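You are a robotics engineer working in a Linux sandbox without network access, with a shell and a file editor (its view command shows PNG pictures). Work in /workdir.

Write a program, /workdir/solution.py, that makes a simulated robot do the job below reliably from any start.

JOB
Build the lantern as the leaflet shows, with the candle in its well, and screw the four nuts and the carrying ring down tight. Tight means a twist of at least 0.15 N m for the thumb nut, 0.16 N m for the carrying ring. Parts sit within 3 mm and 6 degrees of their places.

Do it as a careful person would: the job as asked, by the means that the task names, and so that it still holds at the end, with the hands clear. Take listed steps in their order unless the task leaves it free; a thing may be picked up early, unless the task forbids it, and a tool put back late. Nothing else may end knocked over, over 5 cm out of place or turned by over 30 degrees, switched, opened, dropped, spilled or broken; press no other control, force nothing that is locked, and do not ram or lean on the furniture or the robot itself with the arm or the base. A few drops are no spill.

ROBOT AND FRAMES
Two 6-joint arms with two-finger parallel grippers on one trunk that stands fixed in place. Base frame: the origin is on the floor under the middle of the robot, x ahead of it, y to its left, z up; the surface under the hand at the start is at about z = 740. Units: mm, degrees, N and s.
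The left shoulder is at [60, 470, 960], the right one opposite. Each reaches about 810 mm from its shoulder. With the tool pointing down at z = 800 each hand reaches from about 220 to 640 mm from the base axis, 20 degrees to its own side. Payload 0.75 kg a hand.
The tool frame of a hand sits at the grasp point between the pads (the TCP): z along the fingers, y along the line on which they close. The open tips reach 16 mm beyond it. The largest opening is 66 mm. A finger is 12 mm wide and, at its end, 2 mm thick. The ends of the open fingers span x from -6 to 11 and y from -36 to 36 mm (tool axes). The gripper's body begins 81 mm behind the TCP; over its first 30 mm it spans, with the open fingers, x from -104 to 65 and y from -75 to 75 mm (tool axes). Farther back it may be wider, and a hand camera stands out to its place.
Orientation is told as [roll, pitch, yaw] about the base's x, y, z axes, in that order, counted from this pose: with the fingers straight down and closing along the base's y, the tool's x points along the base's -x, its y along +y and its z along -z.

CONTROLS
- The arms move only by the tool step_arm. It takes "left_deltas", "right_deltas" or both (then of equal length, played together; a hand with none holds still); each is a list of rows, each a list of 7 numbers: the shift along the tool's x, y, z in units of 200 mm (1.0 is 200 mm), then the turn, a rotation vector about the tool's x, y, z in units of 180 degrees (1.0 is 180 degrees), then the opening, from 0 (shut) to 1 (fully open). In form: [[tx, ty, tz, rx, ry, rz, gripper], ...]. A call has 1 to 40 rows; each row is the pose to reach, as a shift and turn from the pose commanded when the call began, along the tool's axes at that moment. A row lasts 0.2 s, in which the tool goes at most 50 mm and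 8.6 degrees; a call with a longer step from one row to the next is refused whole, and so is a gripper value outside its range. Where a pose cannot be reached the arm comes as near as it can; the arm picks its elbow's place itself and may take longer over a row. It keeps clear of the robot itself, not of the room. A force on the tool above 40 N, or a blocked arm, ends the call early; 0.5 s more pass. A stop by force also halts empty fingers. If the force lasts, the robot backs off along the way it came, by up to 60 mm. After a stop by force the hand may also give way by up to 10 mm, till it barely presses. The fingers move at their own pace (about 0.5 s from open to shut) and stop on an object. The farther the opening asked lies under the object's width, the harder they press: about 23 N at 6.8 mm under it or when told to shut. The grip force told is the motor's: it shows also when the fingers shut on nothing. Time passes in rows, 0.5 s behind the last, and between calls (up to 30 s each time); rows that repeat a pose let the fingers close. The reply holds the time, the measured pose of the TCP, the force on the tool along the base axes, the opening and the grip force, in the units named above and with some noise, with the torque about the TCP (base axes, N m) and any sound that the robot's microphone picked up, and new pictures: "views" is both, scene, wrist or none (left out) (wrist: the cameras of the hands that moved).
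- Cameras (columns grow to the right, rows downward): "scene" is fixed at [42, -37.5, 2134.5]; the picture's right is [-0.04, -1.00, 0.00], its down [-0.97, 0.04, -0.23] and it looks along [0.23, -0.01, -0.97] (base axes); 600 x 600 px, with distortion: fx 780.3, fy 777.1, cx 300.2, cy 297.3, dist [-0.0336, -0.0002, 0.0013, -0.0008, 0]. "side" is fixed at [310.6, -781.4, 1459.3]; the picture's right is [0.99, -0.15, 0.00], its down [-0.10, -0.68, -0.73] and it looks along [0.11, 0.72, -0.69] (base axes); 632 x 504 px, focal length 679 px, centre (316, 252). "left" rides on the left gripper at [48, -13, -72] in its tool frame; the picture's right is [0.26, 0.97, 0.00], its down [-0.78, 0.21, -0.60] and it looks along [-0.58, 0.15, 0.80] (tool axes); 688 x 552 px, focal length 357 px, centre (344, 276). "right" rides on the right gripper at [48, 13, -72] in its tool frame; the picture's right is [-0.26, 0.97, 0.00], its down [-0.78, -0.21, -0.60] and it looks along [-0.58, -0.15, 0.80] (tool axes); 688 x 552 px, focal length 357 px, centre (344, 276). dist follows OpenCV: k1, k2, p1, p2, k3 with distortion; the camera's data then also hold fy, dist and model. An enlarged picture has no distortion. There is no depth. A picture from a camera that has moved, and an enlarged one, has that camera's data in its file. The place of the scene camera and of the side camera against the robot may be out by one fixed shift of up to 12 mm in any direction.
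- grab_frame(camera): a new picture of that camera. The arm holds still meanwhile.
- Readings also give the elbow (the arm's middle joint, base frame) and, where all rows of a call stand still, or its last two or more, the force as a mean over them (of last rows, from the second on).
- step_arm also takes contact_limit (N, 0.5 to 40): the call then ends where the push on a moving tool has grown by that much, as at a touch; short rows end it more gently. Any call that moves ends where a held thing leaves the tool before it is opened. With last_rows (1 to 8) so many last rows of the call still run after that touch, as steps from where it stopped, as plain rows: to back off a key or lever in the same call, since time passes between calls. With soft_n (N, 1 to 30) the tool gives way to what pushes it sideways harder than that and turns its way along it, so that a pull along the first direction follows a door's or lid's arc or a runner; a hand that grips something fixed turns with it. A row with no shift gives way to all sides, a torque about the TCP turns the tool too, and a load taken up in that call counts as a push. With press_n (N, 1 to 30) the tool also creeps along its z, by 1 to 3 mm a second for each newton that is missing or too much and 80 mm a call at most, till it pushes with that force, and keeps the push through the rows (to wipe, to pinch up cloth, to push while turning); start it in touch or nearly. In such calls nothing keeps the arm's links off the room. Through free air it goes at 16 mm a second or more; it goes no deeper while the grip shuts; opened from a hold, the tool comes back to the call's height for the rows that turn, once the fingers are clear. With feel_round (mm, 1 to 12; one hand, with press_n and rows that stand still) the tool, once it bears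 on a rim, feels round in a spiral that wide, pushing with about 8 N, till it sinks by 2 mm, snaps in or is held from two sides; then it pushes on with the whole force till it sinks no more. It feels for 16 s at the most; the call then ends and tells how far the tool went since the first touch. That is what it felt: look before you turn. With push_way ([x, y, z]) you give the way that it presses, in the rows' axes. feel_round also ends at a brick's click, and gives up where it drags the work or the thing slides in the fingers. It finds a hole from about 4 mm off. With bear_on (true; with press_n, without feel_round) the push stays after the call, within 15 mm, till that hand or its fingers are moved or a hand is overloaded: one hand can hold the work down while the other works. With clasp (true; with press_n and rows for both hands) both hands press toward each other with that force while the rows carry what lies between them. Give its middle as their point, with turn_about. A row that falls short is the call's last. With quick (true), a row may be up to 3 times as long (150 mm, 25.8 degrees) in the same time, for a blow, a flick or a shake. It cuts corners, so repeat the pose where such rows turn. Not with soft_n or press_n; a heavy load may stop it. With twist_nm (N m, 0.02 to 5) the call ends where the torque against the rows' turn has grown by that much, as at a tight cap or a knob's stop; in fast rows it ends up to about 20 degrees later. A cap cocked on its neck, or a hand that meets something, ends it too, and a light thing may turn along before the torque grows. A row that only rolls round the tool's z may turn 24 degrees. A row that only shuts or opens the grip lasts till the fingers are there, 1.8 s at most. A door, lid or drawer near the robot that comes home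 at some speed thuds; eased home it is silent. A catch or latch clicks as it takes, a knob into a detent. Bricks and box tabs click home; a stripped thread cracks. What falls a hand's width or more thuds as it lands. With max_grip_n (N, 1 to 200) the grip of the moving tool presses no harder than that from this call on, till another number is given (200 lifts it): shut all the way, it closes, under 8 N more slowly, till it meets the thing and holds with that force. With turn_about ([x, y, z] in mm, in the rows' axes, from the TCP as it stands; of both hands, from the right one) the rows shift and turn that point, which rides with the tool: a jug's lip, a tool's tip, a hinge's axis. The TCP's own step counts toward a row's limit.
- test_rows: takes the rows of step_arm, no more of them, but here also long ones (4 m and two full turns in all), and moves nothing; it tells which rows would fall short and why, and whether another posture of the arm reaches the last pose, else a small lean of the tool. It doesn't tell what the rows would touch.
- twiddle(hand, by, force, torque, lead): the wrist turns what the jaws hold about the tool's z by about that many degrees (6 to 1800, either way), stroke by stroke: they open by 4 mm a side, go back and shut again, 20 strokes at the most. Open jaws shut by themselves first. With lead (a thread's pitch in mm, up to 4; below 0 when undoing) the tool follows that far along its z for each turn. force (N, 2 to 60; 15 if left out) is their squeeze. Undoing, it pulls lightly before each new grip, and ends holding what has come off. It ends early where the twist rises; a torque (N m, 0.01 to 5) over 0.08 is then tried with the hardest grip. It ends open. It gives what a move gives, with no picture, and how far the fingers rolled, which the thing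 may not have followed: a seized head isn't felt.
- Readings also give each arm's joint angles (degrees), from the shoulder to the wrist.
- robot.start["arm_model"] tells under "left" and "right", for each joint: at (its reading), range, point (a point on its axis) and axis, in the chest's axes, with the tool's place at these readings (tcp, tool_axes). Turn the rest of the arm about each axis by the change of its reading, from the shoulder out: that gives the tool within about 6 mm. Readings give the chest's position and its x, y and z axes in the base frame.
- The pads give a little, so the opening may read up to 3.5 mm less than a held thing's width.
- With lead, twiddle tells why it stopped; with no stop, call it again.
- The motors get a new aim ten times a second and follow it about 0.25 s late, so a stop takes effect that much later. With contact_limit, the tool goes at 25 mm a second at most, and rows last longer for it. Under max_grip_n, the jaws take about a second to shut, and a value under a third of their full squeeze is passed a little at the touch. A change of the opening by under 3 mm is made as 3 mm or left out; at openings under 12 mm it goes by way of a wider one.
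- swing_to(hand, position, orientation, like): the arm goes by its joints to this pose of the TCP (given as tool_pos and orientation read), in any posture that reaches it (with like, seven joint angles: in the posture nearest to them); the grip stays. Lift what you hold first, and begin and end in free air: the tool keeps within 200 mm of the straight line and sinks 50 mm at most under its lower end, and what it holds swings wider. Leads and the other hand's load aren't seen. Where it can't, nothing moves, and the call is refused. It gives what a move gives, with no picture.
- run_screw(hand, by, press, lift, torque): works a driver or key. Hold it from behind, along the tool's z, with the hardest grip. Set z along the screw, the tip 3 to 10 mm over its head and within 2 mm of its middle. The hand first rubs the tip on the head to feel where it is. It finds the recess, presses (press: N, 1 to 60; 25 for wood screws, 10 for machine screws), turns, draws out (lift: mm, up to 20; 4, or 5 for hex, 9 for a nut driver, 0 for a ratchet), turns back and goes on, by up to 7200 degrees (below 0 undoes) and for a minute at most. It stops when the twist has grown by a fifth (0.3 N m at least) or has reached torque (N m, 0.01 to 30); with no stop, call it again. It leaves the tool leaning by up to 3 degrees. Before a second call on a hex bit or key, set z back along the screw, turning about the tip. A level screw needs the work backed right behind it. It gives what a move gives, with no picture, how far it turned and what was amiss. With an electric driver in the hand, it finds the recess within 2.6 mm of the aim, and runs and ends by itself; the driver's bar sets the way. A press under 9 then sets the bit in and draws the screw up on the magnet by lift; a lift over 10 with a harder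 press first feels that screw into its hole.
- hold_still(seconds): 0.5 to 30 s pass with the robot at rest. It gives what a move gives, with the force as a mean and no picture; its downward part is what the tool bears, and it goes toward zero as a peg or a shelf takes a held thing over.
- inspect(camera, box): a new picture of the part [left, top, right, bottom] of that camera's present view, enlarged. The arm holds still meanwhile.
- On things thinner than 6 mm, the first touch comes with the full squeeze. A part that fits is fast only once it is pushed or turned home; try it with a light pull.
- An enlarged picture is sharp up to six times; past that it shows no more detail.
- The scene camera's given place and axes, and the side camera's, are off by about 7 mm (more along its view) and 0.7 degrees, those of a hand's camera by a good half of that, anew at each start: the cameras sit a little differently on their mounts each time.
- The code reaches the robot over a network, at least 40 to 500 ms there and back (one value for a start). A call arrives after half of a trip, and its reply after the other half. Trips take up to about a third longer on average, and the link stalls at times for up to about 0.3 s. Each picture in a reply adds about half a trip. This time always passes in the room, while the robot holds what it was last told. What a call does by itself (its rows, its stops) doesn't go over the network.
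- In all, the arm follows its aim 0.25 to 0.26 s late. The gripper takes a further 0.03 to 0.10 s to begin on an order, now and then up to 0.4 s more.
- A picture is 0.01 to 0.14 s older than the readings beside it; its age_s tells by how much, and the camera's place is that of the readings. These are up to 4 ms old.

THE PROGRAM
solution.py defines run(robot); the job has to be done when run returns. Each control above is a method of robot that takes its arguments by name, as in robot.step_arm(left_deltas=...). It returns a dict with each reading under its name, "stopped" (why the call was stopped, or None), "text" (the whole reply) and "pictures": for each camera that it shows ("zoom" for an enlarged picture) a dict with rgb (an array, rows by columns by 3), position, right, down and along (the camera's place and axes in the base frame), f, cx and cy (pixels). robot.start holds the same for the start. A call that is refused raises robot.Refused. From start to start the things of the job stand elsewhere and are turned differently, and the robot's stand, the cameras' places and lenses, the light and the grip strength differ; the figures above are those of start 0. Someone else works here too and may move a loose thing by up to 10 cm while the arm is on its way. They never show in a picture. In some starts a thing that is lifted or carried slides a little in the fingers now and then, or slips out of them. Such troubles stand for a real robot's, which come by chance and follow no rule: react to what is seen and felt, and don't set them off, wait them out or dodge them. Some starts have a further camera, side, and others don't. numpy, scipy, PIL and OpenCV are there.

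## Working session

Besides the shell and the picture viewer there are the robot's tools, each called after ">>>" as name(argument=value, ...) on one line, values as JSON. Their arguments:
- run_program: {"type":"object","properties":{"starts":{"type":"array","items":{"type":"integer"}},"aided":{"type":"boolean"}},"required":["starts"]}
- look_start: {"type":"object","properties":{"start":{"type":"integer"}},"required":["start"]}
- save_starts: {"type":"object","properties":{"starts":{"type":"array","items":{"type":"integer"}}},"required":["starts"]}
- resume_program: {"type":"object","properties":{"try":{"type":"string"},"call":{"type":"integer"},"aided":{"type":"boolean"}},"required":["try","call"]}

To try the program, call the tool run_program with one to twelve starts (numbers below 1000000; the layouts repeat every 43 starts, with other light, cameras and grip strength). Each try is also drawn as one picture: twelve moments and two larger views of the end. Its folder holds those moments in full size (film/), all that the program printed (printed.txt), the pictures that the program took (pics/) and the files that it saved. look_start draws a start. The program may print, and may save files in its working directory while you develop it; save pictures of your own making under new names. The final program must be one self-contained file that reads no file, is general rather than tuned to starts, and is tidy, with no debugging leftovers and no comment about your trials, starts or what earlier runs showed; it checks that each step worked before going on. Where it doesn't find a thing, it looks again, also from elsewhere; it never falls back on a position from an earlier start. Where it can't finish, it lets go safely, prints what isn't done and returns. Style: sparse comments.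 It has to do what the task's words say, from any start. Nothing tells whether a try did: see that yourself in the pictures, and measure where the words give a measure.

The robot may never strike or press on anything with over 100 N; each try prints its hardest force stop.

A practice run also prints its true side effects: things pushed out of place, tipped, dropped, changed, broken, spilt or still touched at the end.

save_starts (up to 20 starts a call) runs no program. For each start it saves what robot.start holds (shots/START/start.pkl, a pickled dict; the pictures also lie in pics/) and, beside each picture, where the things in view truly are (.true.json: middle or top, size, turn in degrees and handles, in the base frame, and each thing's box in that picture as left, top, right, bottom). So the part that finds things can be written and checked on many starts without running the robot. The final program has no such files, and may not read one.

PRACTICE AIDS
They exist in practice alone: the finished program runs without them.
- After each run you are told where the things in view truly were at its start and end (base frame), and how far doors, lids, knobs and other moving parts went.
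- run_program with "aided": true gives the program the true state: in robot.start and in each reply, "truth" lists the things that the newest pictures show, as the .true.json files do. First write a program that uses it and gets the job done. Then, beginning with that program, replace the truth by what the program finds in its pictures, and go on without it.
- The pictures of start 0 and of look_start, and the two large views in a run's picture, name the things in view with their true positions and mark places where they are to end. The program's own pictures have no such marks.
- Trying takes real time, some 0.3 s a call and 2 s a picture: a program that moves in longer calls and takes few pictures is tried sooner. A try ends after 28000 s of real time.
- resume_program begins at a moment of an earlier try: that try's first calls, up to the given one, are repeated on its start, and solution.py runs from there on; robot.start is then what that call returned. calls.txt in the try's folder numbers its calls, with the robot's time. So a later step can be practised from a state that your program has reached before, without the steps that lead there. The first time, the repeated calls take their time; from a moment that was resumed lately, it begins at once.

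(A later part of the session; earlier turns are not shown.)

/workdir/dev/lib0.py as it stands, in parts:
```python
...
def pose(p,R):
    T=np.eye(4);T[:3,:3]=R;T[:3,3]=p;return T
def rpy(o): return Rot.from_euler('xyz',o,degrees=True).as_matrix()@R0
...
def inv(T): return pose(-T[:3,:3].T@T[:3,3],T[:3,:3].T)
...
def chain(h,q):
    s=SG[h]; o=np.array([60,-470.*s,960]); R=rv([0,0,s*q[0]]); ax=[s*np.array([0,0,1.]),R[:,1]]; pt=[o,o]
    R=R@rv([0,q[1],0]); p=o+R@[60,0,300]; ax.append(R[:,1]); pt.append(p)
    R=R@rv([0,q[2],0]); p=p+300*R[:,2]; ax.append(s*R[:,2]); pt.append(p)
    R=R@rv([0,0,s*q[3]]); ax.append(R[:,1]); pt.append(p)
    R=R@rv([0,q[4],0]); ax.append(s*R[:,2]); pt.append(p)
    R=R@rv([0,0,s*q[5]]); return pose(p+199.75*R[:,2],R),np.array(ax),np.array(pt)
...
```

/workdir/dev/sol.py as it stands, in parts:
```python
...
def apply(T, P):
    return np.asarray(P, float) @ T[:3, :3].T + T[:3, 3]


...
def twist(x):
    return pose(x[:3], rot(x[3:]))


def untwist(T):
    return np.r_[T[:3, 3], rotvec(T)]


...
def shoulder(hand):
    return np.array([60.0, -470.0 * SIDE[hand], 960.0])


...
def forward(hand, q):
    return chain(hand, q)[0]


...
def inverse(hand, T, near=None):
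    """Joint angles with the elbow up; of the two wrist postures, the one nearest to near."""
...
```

```bash
cd /workdir; cat > dev/t9.py <<'E'
import sys,pickle; sys.path.insert(0,'dev')
from sol import *
import lib0
from scipy.optimize import least_squares
np.set_printoptions(precision=2,suppress=True,linewidth=170)
out=pickle.load(open('dev/cal.pkl','rb'))
def grav(h,q):
    T,ax,pt=chain(h,q); w=pt[3]
    ms=[(0.8,(pt[1]+pt[2])/2,2),(0.7,(pt[2]+w)/2,3),(1.0,apply(T,[-10,0,-120]),6)]
    return np.array([sum(m*9.81e-3*np.cross(c-pt[j],-Z)@ax[j] for m,c,k in ms if j<k) for j in range(6)])
for st in (1,4,5):
  for h in('left','right'):
    S=[o for o in out if o['st']==st and o['h']==h]
    for o in S:
        r=o['r']; o['M']=pose(r[h+'_tool_pos'],lib0.rpy(r[h+'_orientation'])); o['q']=inverse(h,o['M']); o['C']=inv(o['M'])@o['told']; o['g']=grav(h,o['q'])
        o['L']=np.linalg.cholesky(np.linalg.inv(np.linalg.inv(o['info'])+np.diag([.15,.15,.15,.04,.04,.04])**2)).T
    C=S[0]['C']; C=pose(np.mean([o['C'][:3,3] for o in S],0),C[:3,:3]); print(st,h,'mount sd',np.std([o['C'][:3,3] for o in S],0),'raw',np.abs([untwist(inv(o['told'])@o['E']) for o in S]).mean(0))
    sp=np.r_[[2]*6,[3]*3,[.5]*3,[4]*3,[.3]*3,[.3,.3,.3,2,2,2],[.5]*6,[.5]*12]
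    def res(x,mode,raw=False):
        o_=[]
        for o in S:
            q0=o['q'] if mode!=5 else inverse(h,o['told']@inv(C))
            q=q0+x[:6]+x[18:24]*o['g']*(mode>1)+x[24:30]*np.tanh(o['g']/0.03)*(mode>2)+(x[30:36]*np.sin(np.radians(q0))+x[36:42]*np.cos(np.radians(q0)))*(mode==4)
            B=pose(shoulder(h)); E=B@twist(x[12:18]*(mode>0))@inv(B)@forward(h,q)@C@twist(x[6:12]); d=untwist(inv(E)@o['E']); o_.append(d if raw else o['L']@d)
        return np.array(o_) if raw else np.r_[np.ravel(o_),x/sp]
    for mode in range(6):
        f=least_squares(res,np.zeros(42),args=(mode,),loss='soft_l1',x_scale=sp,ftol=1e-4); print('  ',mode,round(f.cost),res(f.x,mode,True).std(0),f.x[:30].round(2) if mode==3 else '')
E
python3 dev/t9.py
```

```text
1 left mount sd [0.26 0.26 0.16] raw [6.43 6.25 5.17 1.77 3.   3.18]
   0 338 [2.82 1.85 1.33 0.31 0.34 0.32] 
   1 58 [0.98 0.56 0.45 0.08 0.12 0.1 ] 
   2 57 [0.97 0.58 0.45 0.08 0.12 0.1 ] 
   3 55 [0.97 0.58 0.45 0.08 0.12 0.1 ] [-0.79  0.02 -0.57  2.48  2.71 -5.56  1.42  3.83 -2.31 -0.28 -0.21 -0.04  6.78  2.2   0.5  -0.1   0.14  0.02 -0.    0.    0.05 -0.01 -0.09 -2.19 -0.    0.   -0.03 -0.03
  0.01  0.09]
   4 46 [0.97 0.6  0.44 0.08 0.11 0.08] 
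   5 50 [1.03 0.57 0.47 0.06 0.12 0.09] 
1 right mount sd [0.62 0.63 0.24] raw [3.3  6.56 2.53 2.07 1.79 1.44]
   0 190 [1.01 0.67 0.52 0.17 0.15 0.09] 
   1 70 [0.43 0.41 0.26 0.07 0.07 0.07] 
   2 70 [0.44 0.42 0.26 0.07 0.07 0.07] 
   3 68 [0.43 0.41 0.26 0.07 0.07 0.07] [ 1.12 -0.25 -0.39 -3.61  0.05  0.99  1.98  4.38  0.49  0.13  0.21  0.17 -1.04  2.91 -0.72 -0.41  0.29  0.02  0.    0.    0.01  0.14 -0.    0.8   0.   -0.02 -0.02 -0.05
 -0.01 -0.01]
   4 63 [0.41 0.39 0.24 0.07 0.07 0.07] 
   5 57 [0.46 0.4  0.24 0.05 0.06 0.06] 
4 left mount sd [0.45 0.28 0.18] raw [7.49 3.6  3.08 2.51 2.08 2.74]
   0 350 [1.99 2.02 1.65 0.2  0.16 0.13] 
   1 60 [0.56 0.4  0.33 0.09 0.09 0.05] 
   2 59 [0.56 0.38 0.31 0.09 0.09 0.05] 
   3 58 [0.56 0.37 0.31 0.09 0.09 0.04] [ 1.11  0.12 -0.12 -3.55  2.58 -0.37  4.75  3.   -2.   -0.01  0.05 -0.01  7.48 -2.38  0.73  0.27  0.07 -0.02 -0.   -0.   -0.04  0.05  0.2  -1.67  0.    0.01 -0.01 -0.03
 -0.01  0.08]
   4 52 [0.56 0.36 0.29 0.08 0.08 0.04] 
   5 48 [0.56 0.34 0.27 0.08 0.08 0.05] 
4 right mount sd [0.88 0.92 0.24] raw [5.14 5.33 3.93 2.86 1.98 3.62]
   0 369 [1.58 1.07 0.99 0.21 0.3  0.21] 
   1 53 [0.31 0.24 0.21 0.05 0.04 0.04] 
   2 50 [0.32 0.23 0.21 0.04 0.04 0.03] 
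   3 50 [0.32 0.23 0.21 0.04 0.04 0.03] [-1.55  0.28  0.01  5.28  1.42  0.32  2.24 -3.86  4.61 -0.02  0.12  0.06  5.84 -5.   -0.34  0.32 -0.46 -0.03 -0.    0.    0.02 -0.03 -0.17 -0.12 -0.    0.02  0.   -0.01
  0.02  0.03]
   4 42 [0.3  0.2  0.21 0.03 0.04 0.03] 
   5 42 [0.37 0.24 0.19 0.02 0.04 0.03] 
5 left mount sd [0.25 0.21 0.15] raw [3.41 4.51 5.65 1.67 1.53 2.87]
   0 207 [1.88 1.19 0.65 0.15 0.24 0.18] 
   1 79 [1.38 0.94 0.7  0.13 0.2  0.06] 
   2 77 [1.38 0.92 0.7  0.13 0.2  0.06] 
   3 77 [1.38 0.92 0.7  0.13 0.2  0.06] [-0.84  0.69 -0.73  2.69  1.88  1.76 -2.04  0.15 -3.62 -0.5   0.1   0.02  3.86  2.84  2.02 -0.04 -0.42  0.02  0.    0.01  0.09 -0.04 -0.03 -0.31  0.    0.04 -0.04  0.01
  0.01  0.01]
   4 68 [1.35 0.94 0.73 0.13 0.19 0.06] 
   5 68 [1.35 0.93 0.75 0.13 0.2  0.05] 
5 right mount sd [0.56 0.71 0.3 ] raw [1.94 3.2  3.75 1.57 1.66 2.73]
   0 220 [1.22 0.92 0.84 0.11 0.1  0.09] 
   1 66 [0.42 0.38 0.31 0.05 0.06 0.09] 
   2 63 [0.42 0.36 0.3  0.05 0.06 0.08] 
   3 63 [0.42 0.36 0.3  0.05 0.06 0.08] [-0.69 -0.11  0.18  2.61 -0.49  1.7  -4.47  2.22 -2.58 -0.14 -0.45 -0.07 -1.41 -3.27 -0.4   0.05  0.12 -0.01  0.   -0.   -0.08 -0.15 -0.    1.58 -0.   -0.01  0.01  0.02
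  0.01 -0.02]
   4 60 [0.4  0.36 0.29 0.06 0.06 0.08] 
   5 61 [0.38 0.39 0.28 0.06 0.06 0.07] 
```

```bash
cd /workdir; cat > dev/t10.py <<'E'
import sys,pickle; sys.path.insert(0,'dev')
from sol import *
import lib0
np.set_printoptions(precision=2,suppress=True,linewidth=170)
for st in (1,4,5):
    L=pickle.load(open(f'runs/008_start{st}/log.pkl','rb'))
    for h in('left','right'):
        S=[l for l in L if l['h']==h]; c=np.array([inverse(h,l['cmd']) for l in S]); m=np.array([inverse(h,pose(l['r'][h+'_tool_pos'],lib0.rpy(l['r'][h+'_orientation']))) for l in S])
        e=(c-m)[1:]; d=np.diff(c,axis=0); o=[]
        for j in range(6):
            a,b=e[d[:,j]>2,j],e[d[:,j]<-2,j]; o.append(f'+{a.mean():5.2f}({a.std():.2f}) -{b.mean():5.2f}({b.std():.2f})')
        print(st,h[0],' | '.join(o))
E
python3 dev/t10.py
```

```text
1 l + 0.13(0.23) - 0.36(0.57) | + 0.56(0.26) --0.42(0.52) | +-0.11(0.27) --0.76(0.42) | +-0.45(0.55) --0.27(0.46) | + 0.21(0.16) --0.11(0.22) | + 0.39(0.49) - 0.25(0.69)
1 r + 0.07(0.19) - 0.07(0.36) | + 0.10(0.47) --0.87(0.35) | + 0.32(0.30) - 0.08(0.76) | +-0.06(0.43) --0.07(0.21) | + 0.05(0.40) --0.34(0.37) | + 0.28(0.29) - 0.10(0.26)
4 l +-0.06(0.18) - 0.27(0.42) | + 0.34(0.33) --0.52(0.30) | + 0.09(0.23) --0.28(0.63) | +-0.33(0.44) --0.06(0.33) | + 0.01(0.33) --0.10(0.20) | + 0.10(0.46) --0.02(0.52)
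4 r + 0.10(0.20) - 0.11(0.30) | + 0.16(0.31) --0.85(0.22) | + 0.38(0.09) --0.27(0.60) | +-0.18(0.27) --0.31(0.37) | + 0.09(0.32) --0.37(0.24) | + 0.31(0.24) - 0.11(0.29)
5 l +-0.01(0.20) - 0.20(0.54) | + 0.34(0.29) --0.69(0.47) | + 0.29(0.35) --0.39(0.54) | +-0.12(0.32) --0.29(0.43) | + 0.10(0.31) --0.26(0.22) | + 0.18(0.29) --0.06(0.43)
5 r + 0.02(0.18) - 0.04(0.45) | + 0.27(0.34) --0.62(0.35) | + 0.04(0.17) --0.31(0.56) | + 0.13(0.25) --0.05(0.48) | + 0.12(0.24) --0.05(0.26) | + 0.31(0.45) --0.23(0.24)
```

```bash
cd /workdir; ls; ls dev dev/src runs; cat dev/build.sh; wc dev/src/*
```

```text
dev
pics
runs
shots
solution.py
start0
view
dev:
__pycache__
ba.pkl
ba2.pkl
ba3.pkl
build.sh
cal.pkl
lib0.py
mont.py
sol.py
src
t1.py
t10.py
t2.py
t3.py
t4.py
t5.py
t6.py
t7.py
t8.py
t9.py
tab.py
vis0.py

dev/src:
10_geom.py
20_shapes.py
30_view.py

runs:
004_start0
005_start0
006_start0
007_start0
008_start1
008_start2
008_start4
008_start5
#!/bin/bash
cat /workdir/dev/src/*.py > /workdir/dev/sol.py
  141   539  3693 dev/src/10_geom.py
  155   792  5853 dev/src/20_shapes.py
  158  1126  7831 dev/src/30_view.py
  454  2457 17377 total
```

```bash
cd /workdir; cat dev/src/10_geom.py dev/src/20_shapes.py dev/src/30_view.py
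```

```text
import time

import cv2
import numpy as np
from scipy.spatial import ConvexHull
from scipy.spatial.transform import Rotation

X, Y, Z = np.eye(3)
SIDE = {"left": -1, "right": 1}
TOOL_DOWN = np.diag([-1.0, 1.0, -1.0])
CORNERS = [(1, 1), (-1, 1), (-1, -1), (1, -1)]
UPPER, FORE, HAND = float(np.hypot(60, 300)), 300.0, 199.75
MAX_GAP = 66.0
rng = np.random.default_rng(0)


class Trouble(Exception):
    """A step did not work out."""


# ---------------------------------------------------------------- geometry

def norm(v):
    return np.linalg.norm(v, axis=-1)


def unit(v):
    v = np.asarray(v, float)
    return v / (norm(v)[..., None] + 1e-12)


def rot(v):
    return cv2.Rodrigues(np.radians(np.asarray(v, float)))[0]


def rotvec(R):
    return np.degrees(Rotation.from_matrix(R[:3, :3]).as_rotvec())


def pose(p=(0, 0, 0), R=None):
    T = np.eye(4)
    T[:3, 3] = p
    if R is not None:
        T[:3, :3] = R
    return T


def flat(x, y, z, yaw=0.0):
    return pose((x, y, z), rot((0, 0, yaw)))


def inv(T):
    return pose(-T[:3, :3].T @ T[:3, 3], T[:3, :3].T)


def apply(T, P):
    return np.asarray(P, float) @ T[:3, :3].T + T[:3, 3]


def shifted(T, d):
    return pose(T[:3, 3] + d, T[:3, :3])


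def twist(x):
    return pose(x[:3], rot(x[3:]))


def untwist(T):
    return np.r_[T[:3, 3], rotvec(T)]


def yaw_of(T):
    return np.degrees(np.arctan2(T[1, 0] - T[0, 1], T[0, 0] + T[1, 1]))


def lean_of(T):
    return np.degrees(np.arccos(np.clip(abs(T[2, 2]), 0, 1)))


def wrap(a, period=360):
    return (a + period / 2) % period - period / 2


def heading(deg):
    return np.array([np.cos(np.radians(deg)), np.sin(np.radians(deg)), 0.0])


def skew(v):
    return np.array([[0, -v[2], v[1]], [v[2], 0, -v[0]], [-v[1], v[0], 0]])


def adjoint(T):
    A = np.zeros((6, 6))
    A[:3, :3] = A[3:, 3:] = T[:3, :3]
    A[:3, 3:] = np.radians(skew(T[:3, 3]) @ T[:3, :3])
    return A


def shoulder(hand):
    return np.array([60.0, -470.0 * SIDE[hand], 960.0])


def chain(hand, q):
    """The tool's pose, and each joint's axis and a point on it."""
    s, start = SIDE[hand], shoulder(hand)
    R1 = rot((0, 0, s * q[0]))
    R2 = R1 @ rot((0, q[1], 0))
    R3 = R2 @ rot((0, q[2], 0))
    R4 = R3 @ rot((0, 0, s * q[3]))
    R5 = R4 @ rot((0, q[4], 0))
    elbow = start + R2 @ (60, 0, 300)
    wrist = elbow + FORE * R3[:, 2]
    axes = np.array([s * Z, R1[:, 1], R1[:, 1], s * R3[:, 2], R4[:, 1], s * R5[:, 2]])
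    points = np.array([start, start, elbow, wrist, wrist, wrist])
    return pose(wrist + HAND * R5[:, 2], R5 @ rot((0, 0, s * q[5]))), axes, points


def forward(hand, q):
    return chain(hand, q)[0]


def stretch(hand, T):
    return norm(T[:3, 3] - HAND * T[:3, 2] - shoulder(hand))


def inverse(hand, T, near=None):
    """Joint angles with the elbow up; of the two wrist postures, the one nearest to near."""
    s = SIDE[hand]
    w = T[:3, 3] - HAND * T[:3, 2] - shoulder(hand)
    turn = np.degrees(np.arctan2(w[1], w[0]))
    bend = np.arccos(np.clip((w @ w - UPPER ** 2 - FORE ** 2) / (2 * UPPER * FORE), -1, 1))
    lift = np.arctan2(np.hypot(w[0], w[1]), w[2]) - np.arctan2(FORE * np.sin(bend), UPPER + FORE * np.cos(bend))
    crook = np.arctan2(60, 300)
    M = (rot((0, 0, turn)) @ rot((0, np.degrees(lift + bend), 0))).T @ T[:3, :3]
    q = np.degrees([np.radians(s * turn), lift - crook, bend + crook, s * np.arctan2(M[1, 2], M[0, 2]),
                    np.arccos(np.clip(M[2, 2], -1, 1)), s * np.arctan2(M[2, 1], -M[2, 0])])
    if near is not None:
        other = np.r_[q[:3], wrap(q[3] + 180), -q[4], wrap(q[5] + 180)]
        if abs(wrap(other - near)).sum() < abs(wrap(q - near)).sum():
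            return other
    return q


# ---------------------------------------------------------------- shapes

def box(lo, hi):
    return np.array([(x, y, z) for x in (lo[0], hi[0]) for y in (lo[1], hi[1]) for z in (lo[2], hi[2])], float)


def prism(radius, z0, z1, at=(0, 0), top=None, sides=10):
    ring = np.array([heading(a) for a in np.arange(sides) * 360 / sides])
    return np.vstack([ring * radius + (*at, z0), ring * (top or radius) + (*at, z1)])


def square(half, at=(0, 0), depth=None):
    return [(at[0] + a * half, at[1] + b * (depth or half)) for a, b in ((-1, -1), (1, -1), (1, 1), (-1, 1))]


class Solid:
    """A convex hull."""

    def __init__(self, points):
        self.points = np.asarray(points, float)
        planes = np.unique(ConvexHull(self.points).equations.round(6), axis=0)
        self.normals, self.offsets = planes[:, :3], -planes[:, 3]
        self.middle = (self.points.min(0) + self.points.max(0)) / 2
        self.radius = norm(self.points - self.middle).max()

    def hides(self, P, eye, grow=-0.15):
        ray = unit(eye - P)
        rate, room = ray @ self.normals.T, self.offsets + grow - P @ self.normals.T
        t = room / np.where(abs(rate) < 1e-9, 1e-9, rate)
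        enter = np.maximum(np.where(rate <= -1e-9, t, -1e9).max(1), 0.8)
        return enter < np.minimum(np.where(rate > -1e-9, t, 1e9).min(1), norm(eye - P))

    def distance(self, P):
        return (P @ self.normals.T - self.offsets).max(-1)


class Shape:
    """A part as its creases, the outlines of its round pieces, and convex solids."""

    def __init__(self):
        self.creases, self.rounds, self.solids = [], [], []
        self.groups = 0

    def line(self, a, b, face, other=None, step=4.0):
        a, b = np.array(a, float), np.array(b, float)
        n = max(2, round(norm(b - a) / step))
        for t in (np.arange(n) + 0.5) / n:
            self.creases.append([*a + (b - a) * t, *unit(b - a), *face, *(face if other is None else other), self.groups])
        self.groups += 1

    def loop(self, corners, z, face=Z, outer=True, step=4.0):
        for a, b in zip(corners, corners[1:] + corners[:1]):
            out = unit((b[1] - a[1], a[0] - b[0], 0))
            self.line((*a, z), (*b, z), out if face is None else face, out if outer else None, step)

    def circle(self, at, radius, n, face=Z, outer=True):
        for k in range(n):
            out = heading(k * 360 / n)
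            first = out if face is None else face
            self.creases.append([*at + radius * out, *np.cross(Z, out), *first, *(out if outer else first),
                                 self.groups + 4 * k // n])
        self.groups += 4

    def cylinder(self, at, radius, z0, z1, n):
        self.rounds += [[*at, z, *Z, radius, self.groups] for z in np.linspace(z0, z1, n)]
        self.groups += 2

    def block(self, lo, hi, step=4.0, foot=True):
        corners = [(lo[0], lo[1]), (hi[0], lo[1]), (hi[0], hi[1]), (lo[0], hi[1])]
        self.loop(corners, hi[2], step=step)
        if foot:
            self.loop(corners, lo[2], face=-Z, step=2 * step)
        self.solid(box(lo, hi))

    def solid(self, points):
        self.solids.append(Solid(points))

    def done(self):
        self.creases = np.array(self.creases).reshape(-1, 13)
        self.rounds = np.array(self.rounds).reshape(-1, 8)
        self.points = np.vstack([s.points for s in self.solids])
        return self

    def outline(self, eye):
        """Edge points, their directions and their edge numbers, as seen from eye."""
        c = self.creases
        ray = unit(eye - c[:, :3])
        c = c[np.maximum((ray * c[:, 6:9]).sum(1), (ray * c[:, 9:12]).sum(1)) > 0.08]
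        P, G, group = [c[:, :3]], [c[:, 3:6]], [c[:, 12]]
        r = self.rounds
        ray = eye - r[:, :3]
        ray -= (ray * r[:, 3:6]).sum(1, keepdims=True) * r[:, 3:6]
        cos = r[:, 6:7] / (norm(ray)[:, None] + 1e-9)
        ok = cos[:, 0] < 0.8
        r, ray, cos = r[ok], unit(ray[ok]), cos[ok]
        for k, side in enumerate((1, -1)):
            P.append(r[:, :3] + r[:, 6:7] * (cos * ray + side * np.sqrt(1 - cos ** 2) * np.cross(r[:, 3:6], ray)))
            G.append(r[:, 3:6])
            group.append(r[:, 7] + k)
        P, G, group = np.vstack(P), np.vstack(G), np.concatenate(group).astype(int)
        ok = norm(np.cross(unit(eye - P), G)) > 0.12
        return P[ok], G[ok], group[ok]


def base_shape():
    s = Shape()
    s.block((-72, -72, 0), (72, 72, 24))
    s.circle(24 * Z, 23.4, 24, outer=False)
    for a, b in CORNERS:
        at = (50 * a, 50 * b)
        s.loop(square(11.7, at), 24, outer=False, step=5)
        s.cylinder(at, 2.75, 45, 140, 16)
        s.solid(prism(2.7, 24, 157, at, sides=6))
    return s.done()


def post_shape():
    s = Shape()
    w, g, k = 10.87, 2.05, 6.2
    s.loop([(-w, -w), (w, -w), (w, -g), (k, -g), (k, g), (w, g), (w, w), (g, w), (g, k), (-g, k), (-g, w), (-w, w)],
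           120, step=2.5)
    s.circle(120 * Z, 3.45, 12, outer=False)
    s.loop(square(w), 0, face=-Z, step=3)
    for a, b in CORNERS:
        s.line((a * w, b * w, 0), (a * w, b * w, 120), a * X, b * Y, step=6)
    for a in (-g, g):
        s.line((w, a, 0), (w, a, 120), X, step=10)
        s.line((a, w, 0), (a, w, 120), Y, step=10)
    s.solid(box((-w, -w, 0), (w, w, 120)))
    return s.done()


def board_shape():
    s = Shape()
    s.block((-59.8, -59.8, 0), (59.8, 59.8, 10))
    return s.done()


def rack_shape():
    s = Shape()
    s.block((-99.8, -57.9, 0), (99.8, 57.9, 20))
    return s.done()


def roof_shape():
    s = Shape()
    s.block((-68, -68, 0), (68, 68, 8))
    for a, b in CORNERS:
        s.circle(np.array([50 * a, 50 * b, 8.0]), 3.85, 12, outer=False)
    s.block((-16.9, -16.9, 8), (16.9, 16.9, 43.9), step=3, foot=False)
    s.cylinder((0, 0), 3.05, 48, 65, 5)
    s.solid(prism(3, 44, 68, sides=6))
    return s.done()


# ---------------------------------------------------------------- pictures

class View:
    LINEAR = ((np.arange(256) / 255.0) ** 2.2).astype(np.float32)

    def __init__(self, picture):
        self.rgb = np.ascontiguousarray(picture["rgb"])
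        self.h, self.w = self.rgb.shape[:2]
        U, _, V = np.linalg.svd(np.array([picture["right"], picture["down"], picture["along"]]).T)
        self.told = pose(picture["position"], U @ V)
        self.f = np.array([picture["f"], picture.get("fy", picture["f"])])
        self.c = np.array([picture["cx"], picture["cy"]]) - 0.5
        self.dist = picture.get("dist")
        self.linear = cv2.GaussianBlur(self.LINEAR[self.rgb], (0, 0), 0.7)
        self.soft = cv2.GaussianBlur(self.rgb.astype(np.float32), (0, 0), 0.9)
        self.fields = {}

    def pixels(self, P):
        x = P[..., :2] / np.maximum(P[..., 2:], 1e-3)
        if self.dist is not None:
            k1, k2, p1, p2, k3 = self.dist
            a, b = x[..., 0], x[..., 1]
            r = np.minimum(a * a + b * b, 2)
            x = np.stack([a * k + 2 * p1 * a * b + p2 * (r + 2 * a * a),
                          b * k + p1 * (r + 2 * b * b) + 2 * p2 * a * b], -1)
        return x * self.f + self.c

    def inside(self, uv, border=3):
        return ((uv > border) & (uv < (self.w - 1 - border, self.h - 1 - border))).all(-1)

    def lookup(self, image, uv):
        uv = np.asarray(uv)
        u = np.clip(np.rint(uv[..., 0]), 0, self.w - 1).astype(np.intp)
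        v = np.clip(np.rint(uv[..., 1]), 0, self.h - 1).astype(np.intp)
        return image[v, u]

    def edge_field(self, blur):
        """Edge directions as doubled-angle vectors, so that clutter cancels when they are blurred."""
        if not self.fields:
            gx, gy = (cv2.Sobel(self.soft, cv2.CV_32F, a, 1 - a, scale=1 / 8) for a in (1, 0))
            xx, xy, yy = (gx * gx).mean(2), (gx * gy).mean(2), (gy * gy).mean(2)
            self.grain = max(0.35, float(np.sqrt(np.percentile(xx + yy, 40))))
            scale = xx + yy + (3.5 * self.grain + 0.01 * self.soft.mean(2)) ** 2
            self.fields[0] = np.dstack([(xx - yy) / scale, 2 * xy / scale])
        if blur not in self.fields:
            self.fields[blur] = cv2.GaussianBlur(self.fields[0], (0, 0), blur) * max(1.0, 0.6 * blur)
        return self.fields[blur]

    def edges_across(self, uv, normal, reach=5):
        """Offsets and strengths of the edges that cross each normal."""
        self.edge_field(0)
        steps = np.arange(-reach - 1, reach + 1.01, 0.5)
        along = normal[:, ::-1] * (-1, 1)
        strips = []
        for a in (-1.5, 0, 1.5):
            at = ((uv + a * along)[:, None] + steps[None, :, None] * normal[:, None]).astype(np.float32)
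            strips.append(cv2.remap(self.linear, at[..., 0], at[..., 1], cv2.INTER_CUBIC,
                                    borderMode=cv2.BORDER_REPLICATE))
        strip = np.maximum(np.mean(strips, 0), 0)
        slope = norm(strip[:, 3:-1] - strip[:, 1:-3])
        level = 255 * strip ** (1 / 2.2)
        strength = norm(level[:, 3:-1] - level[:, 1:-3])[:, 1:-1] / np.sqrt(3) / self.grain
        a, b, c = slope[:, :-2], slope[:, 1:-1], slope[:, 2:]
        peak = (b >= a) & (b > c) & (strength > 1.8)
        sideways = np.abs(255 * np.maximum(strips[0], 0) ** (1 / 2.2) - 255 * np.maximum(strips[2], 0) ** (1 / 2.2))
        peak &= sideways[:, 3:-3].mean(2) / 3 / self.grain < 0.5 * strength + 0.3
        offset = steps[3:-3] + 0.25 * (a - c) / np.minimum(a - 2 * b + c, -1e-9) * peak
        return offset, np.where(peak, strength / (strength + 4), 0)


class Fit:
    """A shape's pose in a picture, as a twist away from where it was expected."""

    def __init__(self, x, info, hits, count):
        self.x, self.info, self.hits, self.count = x, info, hits, count
        self.share = hits / max(count, 1)


def project_edges(view, T, P, G):
    """Pixels, normals and their change with a twist of the shape, for its edge points P along G."""
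    Pc = apply(T, P)
    uv = view.pixels(Pc)
    x, y, z = Pc.T
    D = np.zeros((len(P), 2, 3))
    D[:, 0, 0], D[:, 1, 1] = view.f[0] / z, view.f[1] / z
    D[:, 0, 2], D[:, 1, 2] = -view.f[0] * x / z ** 2, -view.f[1] * y / z ** 2
    D = D @ T[:3, :3]
    normal = unit(np.einsum("nij,nj->ni", D, G))[:, ::-1] * (1, -1)
    return uv, normal, np.concatenate([D, np.radians(np.cross(P[:, None], D))], 2)


def search(view, T, P, G, cov, tries):
    """Twists, drawn from the prior and annealed, that lay the edge points on edges of the picture."""
    keep = rng.permutation(len(P))[:160]
    uv, normal, J = project_edges(view, T, P[keep], G[keep])
    spread = np.sqrt(np.einsum("nij,jk,nik->", J, cov, J) / len(uv))
    if spread < 1.2:
        return [np.zeros(6)]
    wanted = np.stack([normal[:, 0] ** 2 - normal[:, 1] ** 2, 2 * normal[:, 0] * normal[:, 1]], 1).astype(np.float32)
    prior = np.linalg.inv(cov)
    motion = np.einsum("nij,nik->jk", J, J) / len(uv)
    J = J.reshape(-1, 6).T
    xs = 1.2 * rng.standard_normal((int(tries * np.clip(spread / 8, 0.3, 3)), 6)) @ np.linalg.cholesky(cov).T
    xs[0] = 0
    for blur in [b for b in (8, 5, 3, 3, 2, 2) if b < spread / 3] + [1.5, 1, 1]:
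        at = uv + (xs @ J).reshape(len(xs), -1, 2)
        score = (view.lookup(view.edge_field(blur), at) * wanted).sum(2) * view.inside(at, 0)
        score = score.mean(1) - 0.004 * np.einsum("ni,ij,nj->n", xs, prior, xs)
        order = xs[np.argsort(-score)[:400]]
        best, free = [], np.ones(len(order), bool)
        while free.any() and len(best) < 24:
            best.append(order[free.argmax()])
            d = order - best[-1]
            free &= np.einsum("ni,ij,nj->n", d, motion, d) > (0.8 * blur) ** 2
        step = np.linalg.cholesky(np.linalg.inv(4 * motion / blur ** 2 + 3 * prior))
        counts = np.ceil(tries / 10 / (1 + np.arange(len(best)))).astype(int) + 10
        xs = np.repeat(best, counts, 0)
        xs = np.vstack([best, xs + rng.standard_normal(xs.shape) @ step.T])
    return best[:3] + [np.zeros(6)]


def refine(view, T, edges, cov, x):
    prior = np.linalg.inv(cov)
    for widths in ((2.5, 2, 1.5), (1.5, 1, 1)):
        at = T @ twist(x)
        P, G, group = edges(at)
        if len(P) < 8:
            return Fit(x, np.zeros((6, 6)), 0, len(P))
        uv, normal, J = project_edges(view, at, P, G)
        J = np.einsum("ni,nij->nj", normal, J)
        offset, strength = view.edges_across(uv, normal)
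        rows, dx = np.arange(len(P)), np.zeros(6)
        for width in widths:
            miss = offset - (J @ dx)[:, None]
            k = (strength * np.exp(-0.5 * (miss / width) ** 2)).argmax(1)
            weight = strength[rows, k] / (1 + (miss[rows, k] / (0.6 * width)) ** 2) ** 2
            # the points of one edge share much of their error
            weight /= 0.3 ** 2 + 0.2 ** 2 * np.bincount(group, weight)[group]
            info = J.T @ (weight[:, None] * J)
            dx = np.linalg.solve(info + prior, J.T @ (weight * offset[rows, k]) - prior @ x)
        x = untwist(twist(x) @ twist(dx))
    fit = Fit(x, info, int(((strength[rows, k] > 0.35) & (abs(offset[rows, k] - J @ dx) < 0.9)).sum()), len(P))
    fit.hit = (strength[rows, k] > 0.35) & (abs(offset[rows, k] - J @ dx) < 0.9)
    fit.uv = uv
    fit.surprise = float(x @ prior @ x)
    return fit


def match(view, T, edges, cov, tries=2500):
    """The best fit of a shape expected at T in the camera's frame; edges(T) gives its visible edge points."""
    P, G, _ = edges(T)
    if len(P) < 8:
        return Fit(np.zeros(6), np.zeros((6, 6)), 0, len(P))
    fits = [refine(view, T, edges, cov, x) for x in search(view, T, P, G, cov, tries)]
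    return max(fits, key=lambda f: f.hits - 0.3 * f.count - 0.3 * getattr(f, "surprise", 0))
```

View /workdir/start0/pics/000_scene.png

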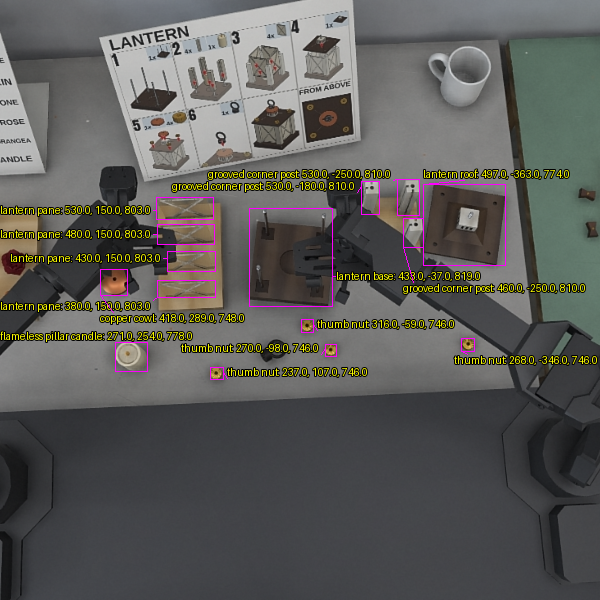

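View /workdir/start0/pics/000_side.png

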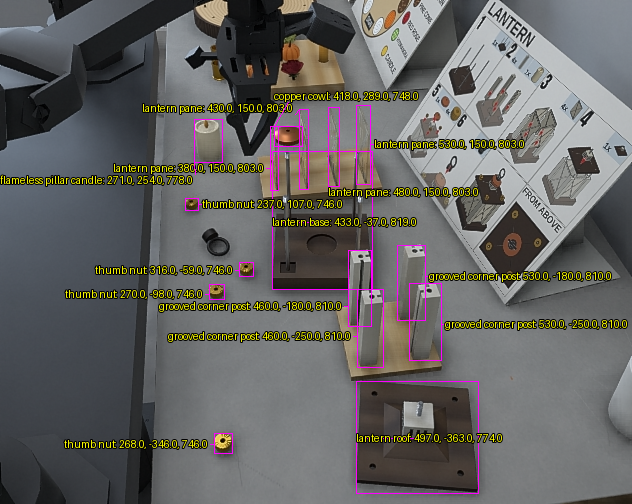

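```bash
cd /workdir; cat dev/lib0.py; cat dev/t8.py; cat dev/mont.py; cat solution.py
```

```text
import numpy as np, cv2, pickle, time
from scipy.spatial.transform import Rotation as Rot
np.set_printoptions(precision=2,suppress=True,linewidth=160)
R0=np.diag([-1.,1,-1])
def pose(p,R):
    T=np.eye(4);T[:3,:3]=R;T[:3,3]=p;return T
def rpy(o): return Rot.from_euler('xyz',o,degrees=True).as_matrix()@R0
def torpy(R): return Rot.from_matrix(R@R0).as_euler('xyz',degrees=True)
def rv(v): return Rot.from_rotvec(np.radians(v)).as_matrix()
def torv(R): return np.degrees(Rot.from_matrix(R).as_rotvec())
def inv(T): return pose(-T[:3,:3].T@T[:3,3],T[:3,:3].T)
def P(x,y,z,r=0,p=0,w=0): return pose([x,y,z],rpy([r,p,w]))
class Bot:
    def __init__(s,robot):
        s.r=robot; s.meas={}; s.cmd={}; s.g={}; s.log=[]; s.n=0
        s.upd(robot.start)
        for h in('left','right'): s.cmd[h]=s.meas[h].copy(); s.g[h]=min(1,robot.start[h+'_finger_gap']/66)
    def upd(s,r):
        if 'left_tool_pos' in r:
            s.last=r
            for h in('left','right'): s.meas[h]=pose(r[h+'_tool_pos'],rpy(r[h+'_orientation']))
        return r
    def show(s,h,tag=''):
        r=s.last
        print(tag,r['time_s'],r['stopped'] or '',r[h+'_tool_pos'],r[h+'_orientation'],'F',r[h+'_contact_force'],'gap',r[h+'_finger_gap'])
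    def go(s,h,T,g=None,step=35,astep=7,hold=0,**k):
        g=s.g[h] if g is None else g; s.g[h]=g
        D=inv(s.cmd[h])@T; t=D[:3,3]; w=torv(D[:3,:3])
        n=int(max(1,np.ceil(np.linalg.norm(t)/step),np.ceil(np.linalg.norm(w)/astep)))
        if n+hold>40:
            s.go(h,s.cmd[h]@pose(t/2,rv(w/2)),g,step,astep); return s.go(h,T,g,step,astep,hold,**k)
        fr=[(i+1)/n for i in range(n)]+[1]*hold
        rows=[[*map(float,t*f/200),*map(float,w*f/180),float(g)] for f in fr]
        r=s.upd(s.r.step_arm(**{h+'_deltas':rows},**k))
        s.cmd[h]=T.copy() if not r['stopped'] else s.meas[h].copy()
        s.log.append(dict(h=h,cmd=T.copy(),r={a:b for a,b in r.items() if a!='pictures'}))
        return r
    def snap(s,cam,box=None,tag=''):
        r=s.r.grab_frame(camera=cam) if box is None else s.r.inspect(camera=cam,box=[int(b) for b in box])
        p=list(r['pictures'].values())[0]
        d=dict(pic=p,cam=cam,box=box,r={a:b for a,b in s.last.items() if a!='pictures'},truth=r.get('truth'),tag=tag,cmd={h:c.copy() for h,c in s.cmd.items()})
        pickle.dump(d,open(f's{s.n:03d}.pkl','wb')); cv2.imwrite(f's{s.n:03d}.png',p['rgb'][...,::-1]); s.n+=1
        return d
    def save(s): pickle.dump(s.log,open('log.pkl','wb'))
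SG={'left':-1,'right':1}
def chain(h,q):
    s=SG[h]; o=np.array([60,-470.*s,960]); R=rv([0,0,s*q[0]]); ax=[s*np.array([0,0,1.]),R[:,1]]; pt=[o,o]
    R=R@rv([0,q[1],0]); p=o+R@[60,0,300]; ax.append(R[:,1]); pt.append(p)
    R=R@rv([0,q[2],0]); p=p+300*R[:,2]; ax.append(s*R[:,2]); pt.append(p)
    R=R@rv([0,0,s*q[3]]); ax.append(R[:,1]); pt.append(p)
    R=R@rv([0,q[4],0]); ax.append(s*R[:,2]); pt.append(p)
    R=R@rv([0,0,s*q[5]]); return pose(p+199.75*R[:,2],R),np.array(ax),np.array(pt)
def fk(h,q): return chain(h,q)[0]
def ik(h,T):
    s=SG[h]; w=T[:3,3]-199.75*T[:3,2]-[60,-470.*s,960]; a=np.arctan2(w[1],w[0]); r=np.hypot(w[0],w[1]); L=np.hypot(r,w[2]); U=np.hypot(60,300)
    e=np.arccos(np.clip((L*L-U*U-9e4)/(600*U),-1,1)); b=np.arctan2(r,w[2])-np.arctan2(300*np.sin(e),U+300*np.cos(e)); k=np.arctan2(60,300)
    M=(rv([0,0,np.degrees(a)])@rv([0,np.degrees(b+e),0])).T@T[:3,:3]
    return np.degrees([s*a,b-k,e+k,s*np.arctan2(M[1,2],M[0,2]),np.arccos(np.clip(M[2,2],-1,1)),s*np.arctan2(M[2,1],-M[2,0])]),L
def joints(r,h): return np.delete(r[h+'_joint angles'],2)
def jgo(b,h,T,g=None,hold=2):
    g=b.g[h] if g is None else g; b.g[h]=g
    q0=ik(h,b.cmd[h])[0]; q1=ik(h,T)[0]; n=1
    while True:
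        Ts=[fk(h,q0+(q1-q0)*i/n) for i in range(n+1)]; D=[inv(a)@c for a,c in zip(Ts,Ts[1:])]
        if max(np.linalg.norm(d[:3,3]) for d in D)<40 and max(np.linalg.norm(torv(d[:3,:3])) for d in D)<8: break
        n+=1
    Ts=Ts[1:]+[T]*hold
    while Ts:
        part,Ts=Ts[:20],Ts[20:]
        rows=[[*map(float,d[:3,3]/200),*map(float,torv(d[:3,:3])/180),float(g)] for d in [inv(b.cmd[h])@t for t in part]]
        r=b.upd(b.r.step_arm(**{h+'_deltas':rows})); b.cmd[h]=part[-1]
        if r['stopped']: print(r['stopped'])
    b.log.append(dict(h=h,cmd=T.copy(),r={a:c for a,c in r.items() if a!='pictures'}))
    return r
import sys,json,glob,pickle; sys.path.insert(0,'dev')
from sol import *
import lib0
from vis0 import darkmask
from mont import mont
np.set_printoptions(precision=2,suppress=True,linewidth=160)
SH=dict(base=base_shape(),post=post_shape(),roof=roof_shape(),rack=rack_shape(),board=board_shape())
def world(tr):
    W=[]
    for t in tr:
        for k in('base','post','roof'):
            if k in t['name']: W.append((SH[k],flat(*t['centre'][:2],t['foot_top_z'][0],t['yaw'])))
    c=np.mean([t['centre'] for t in tr if 'pane' in t['name']],0)
    return W+[(SH['rack'],flat(c[0],c[1],740)),(SH['board'],flat(c[0]+40,c[1]-365,740))]
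def combined(v,W,mask):
    def edges(T):
        eye=inv(T)[:3,3]; o=[]
        for k,(s,B) in enumerate(W):
            P,G,g=s.outline(apply(inv(B),eye)); o.append((apply(B,P),G@B[:3,:3].T,g+200*k))
        P,G,g=[np.concatenate(a) for a in zip(*o)]
        Pc=apply(T,P); uv=v.pixels(Pc); ok=(Pc[:,2]>20)&v.inside(uv)&~v.lookup(mask,uv); P,G,g=P[ok],G[ok],g[ok]
        h=np.zeros(len(P),bool)
        for s,B in W:
            for so in s.solids: h|=so.hides(apply(inv(B),P),apply(inv(B),eye))
        return P[~h],G[~h],g[~h]
    return edges
if __name__=='__main__':
  out=[]
  for st in (1,4,5):
    S=[pickle.load(open(f,'rb')) for f in sorted(glob.glob(f'runs/008_start{st}/s0*.pkl'))]; W=world(S[0]['truth']); t0=time.time()
    for i,s in enumerate(S[1:]):
        v=View(s['pic']); v.img=v.soft; T=inv(v.told); A=adjoint(v.told); cov=A@np.diag(np.array([10,10,10,2.5,2.5,2.5])**2)@A.T
        # about the scene's middle
        c=pose(W[0][1][:3,3]); W2=[(a,inv(c)@B) for a,B in W]; A=adjoint(inv(c)@v.told); cov=A@np.diag(np.array([10,10,10,2.5,2.5,2.5])**2)@A.T
        e=combined(v,W2,darkmask(v)); f=match(v,T@c,e,cov); E=c@inv(T@c@twist(f.x))
        A=adjoint(inv(c)@E)
        out.append(dict(st=st,i=i,h=s['cam'],r=s['r'],told=v.told,E=E,share=f.share,count=f.count,info=A.T@f.info@A))
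    print(st,time.time()-t0,[(round(o['share'],2)) for o in out if o['st']==st])
  pickle.dump(out,open('dev/cal.pkl','wb'))
import sys,cv2,numpy as np
def mont(files,out,cols,scale=1.0,labels=None):
    ims=[cv2.imread(f) if isinstance(f,str) else f for f in files]
    h=max(i.shape[0] for i in ims);w=max(i.shape[1] for i in ims)
    rows=(len(ims)+cols-1)//cols
    M=np.zeros((rows*h,cols*w,3),np.uint8)
    for k,i in enumerate(ims):
        r,c=divmod(k,cols); M[r*h:r*h+i.shape[0],c*w:c*w+i.shape[1]]=i
        if labels: cv2.putText(M,str(labels[k]),(c*w+5,r*h+20),0,0.6,(0,255,255),2)
    if scale!=1: M=cv2.resize(M,None,fx=scale,fy=scale,interpolation=cv2.INTER_AREA if scale<1 else cv2.INTER_CUBIC)
    cv2.imwrite(out,M)
if __name__=='__main__':
    mont(sys.argv[4:],sys.argv[1],int(sys.argv[2]),float(sys.argv[3]),[f.split('/')[-1][:-4] for f in sys.argv[4:]])
import sys; sys.path.insert(0,'/workdir/dev')
from lib0 import *
def run(robot):
    b=Bot(robot); rng=np.random.default_rng(1)
    park={'left':P(200,600,1100,0,0,0),'right':P(200,-600,1100)}
    for h in park: jgo(b,h,park[h])
    tr=b.snap('scene')['truth']; c=np.array([t['centre'] for t in tr if 'base' in t['name']][0]); 
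    others={'right':np.mean([t['centre'] for t in tr if 'post' in t['name']],0),'left':np.mean([t['centre'] for t in tr if 'pane' in t['name']],0)}
    for h in park:
        n=0
        while n<22:
            T=pose([rng.uniform(250,520),rng.uniform(-350,350),rng.uniform(990,1080)],rv([*rng.uniform(-40,40,2),0])@rpy([0,0,rng.uniform(-180,180)]))
            q,L=ik(h,T)
            if L>595 or abs(q[5])>160 or not 25<q[4]<120 or abs(q[3])>80: continue
            C=T@pose([48,13*SG[h],-72],np.array([[-.26*SG[h],.97,0],[-.78,-.21*SG[h],-.6],[-.58,-.15*SG[h],.8]]).T)
            tg=(c if n%3 else others[h])*[1,1,0]+[0,0,770]
            p=inv(C)[:3]@[*tg,1]
            if p[2]<0 or abs(p[0]/p[2])>0.35 or not -0.55<p[1]/p[2]<-0.15: continue
            n+=1; jgo(b,h,T); b.snap(h)
        jgo(b,h,park[h])
    b.save()
```

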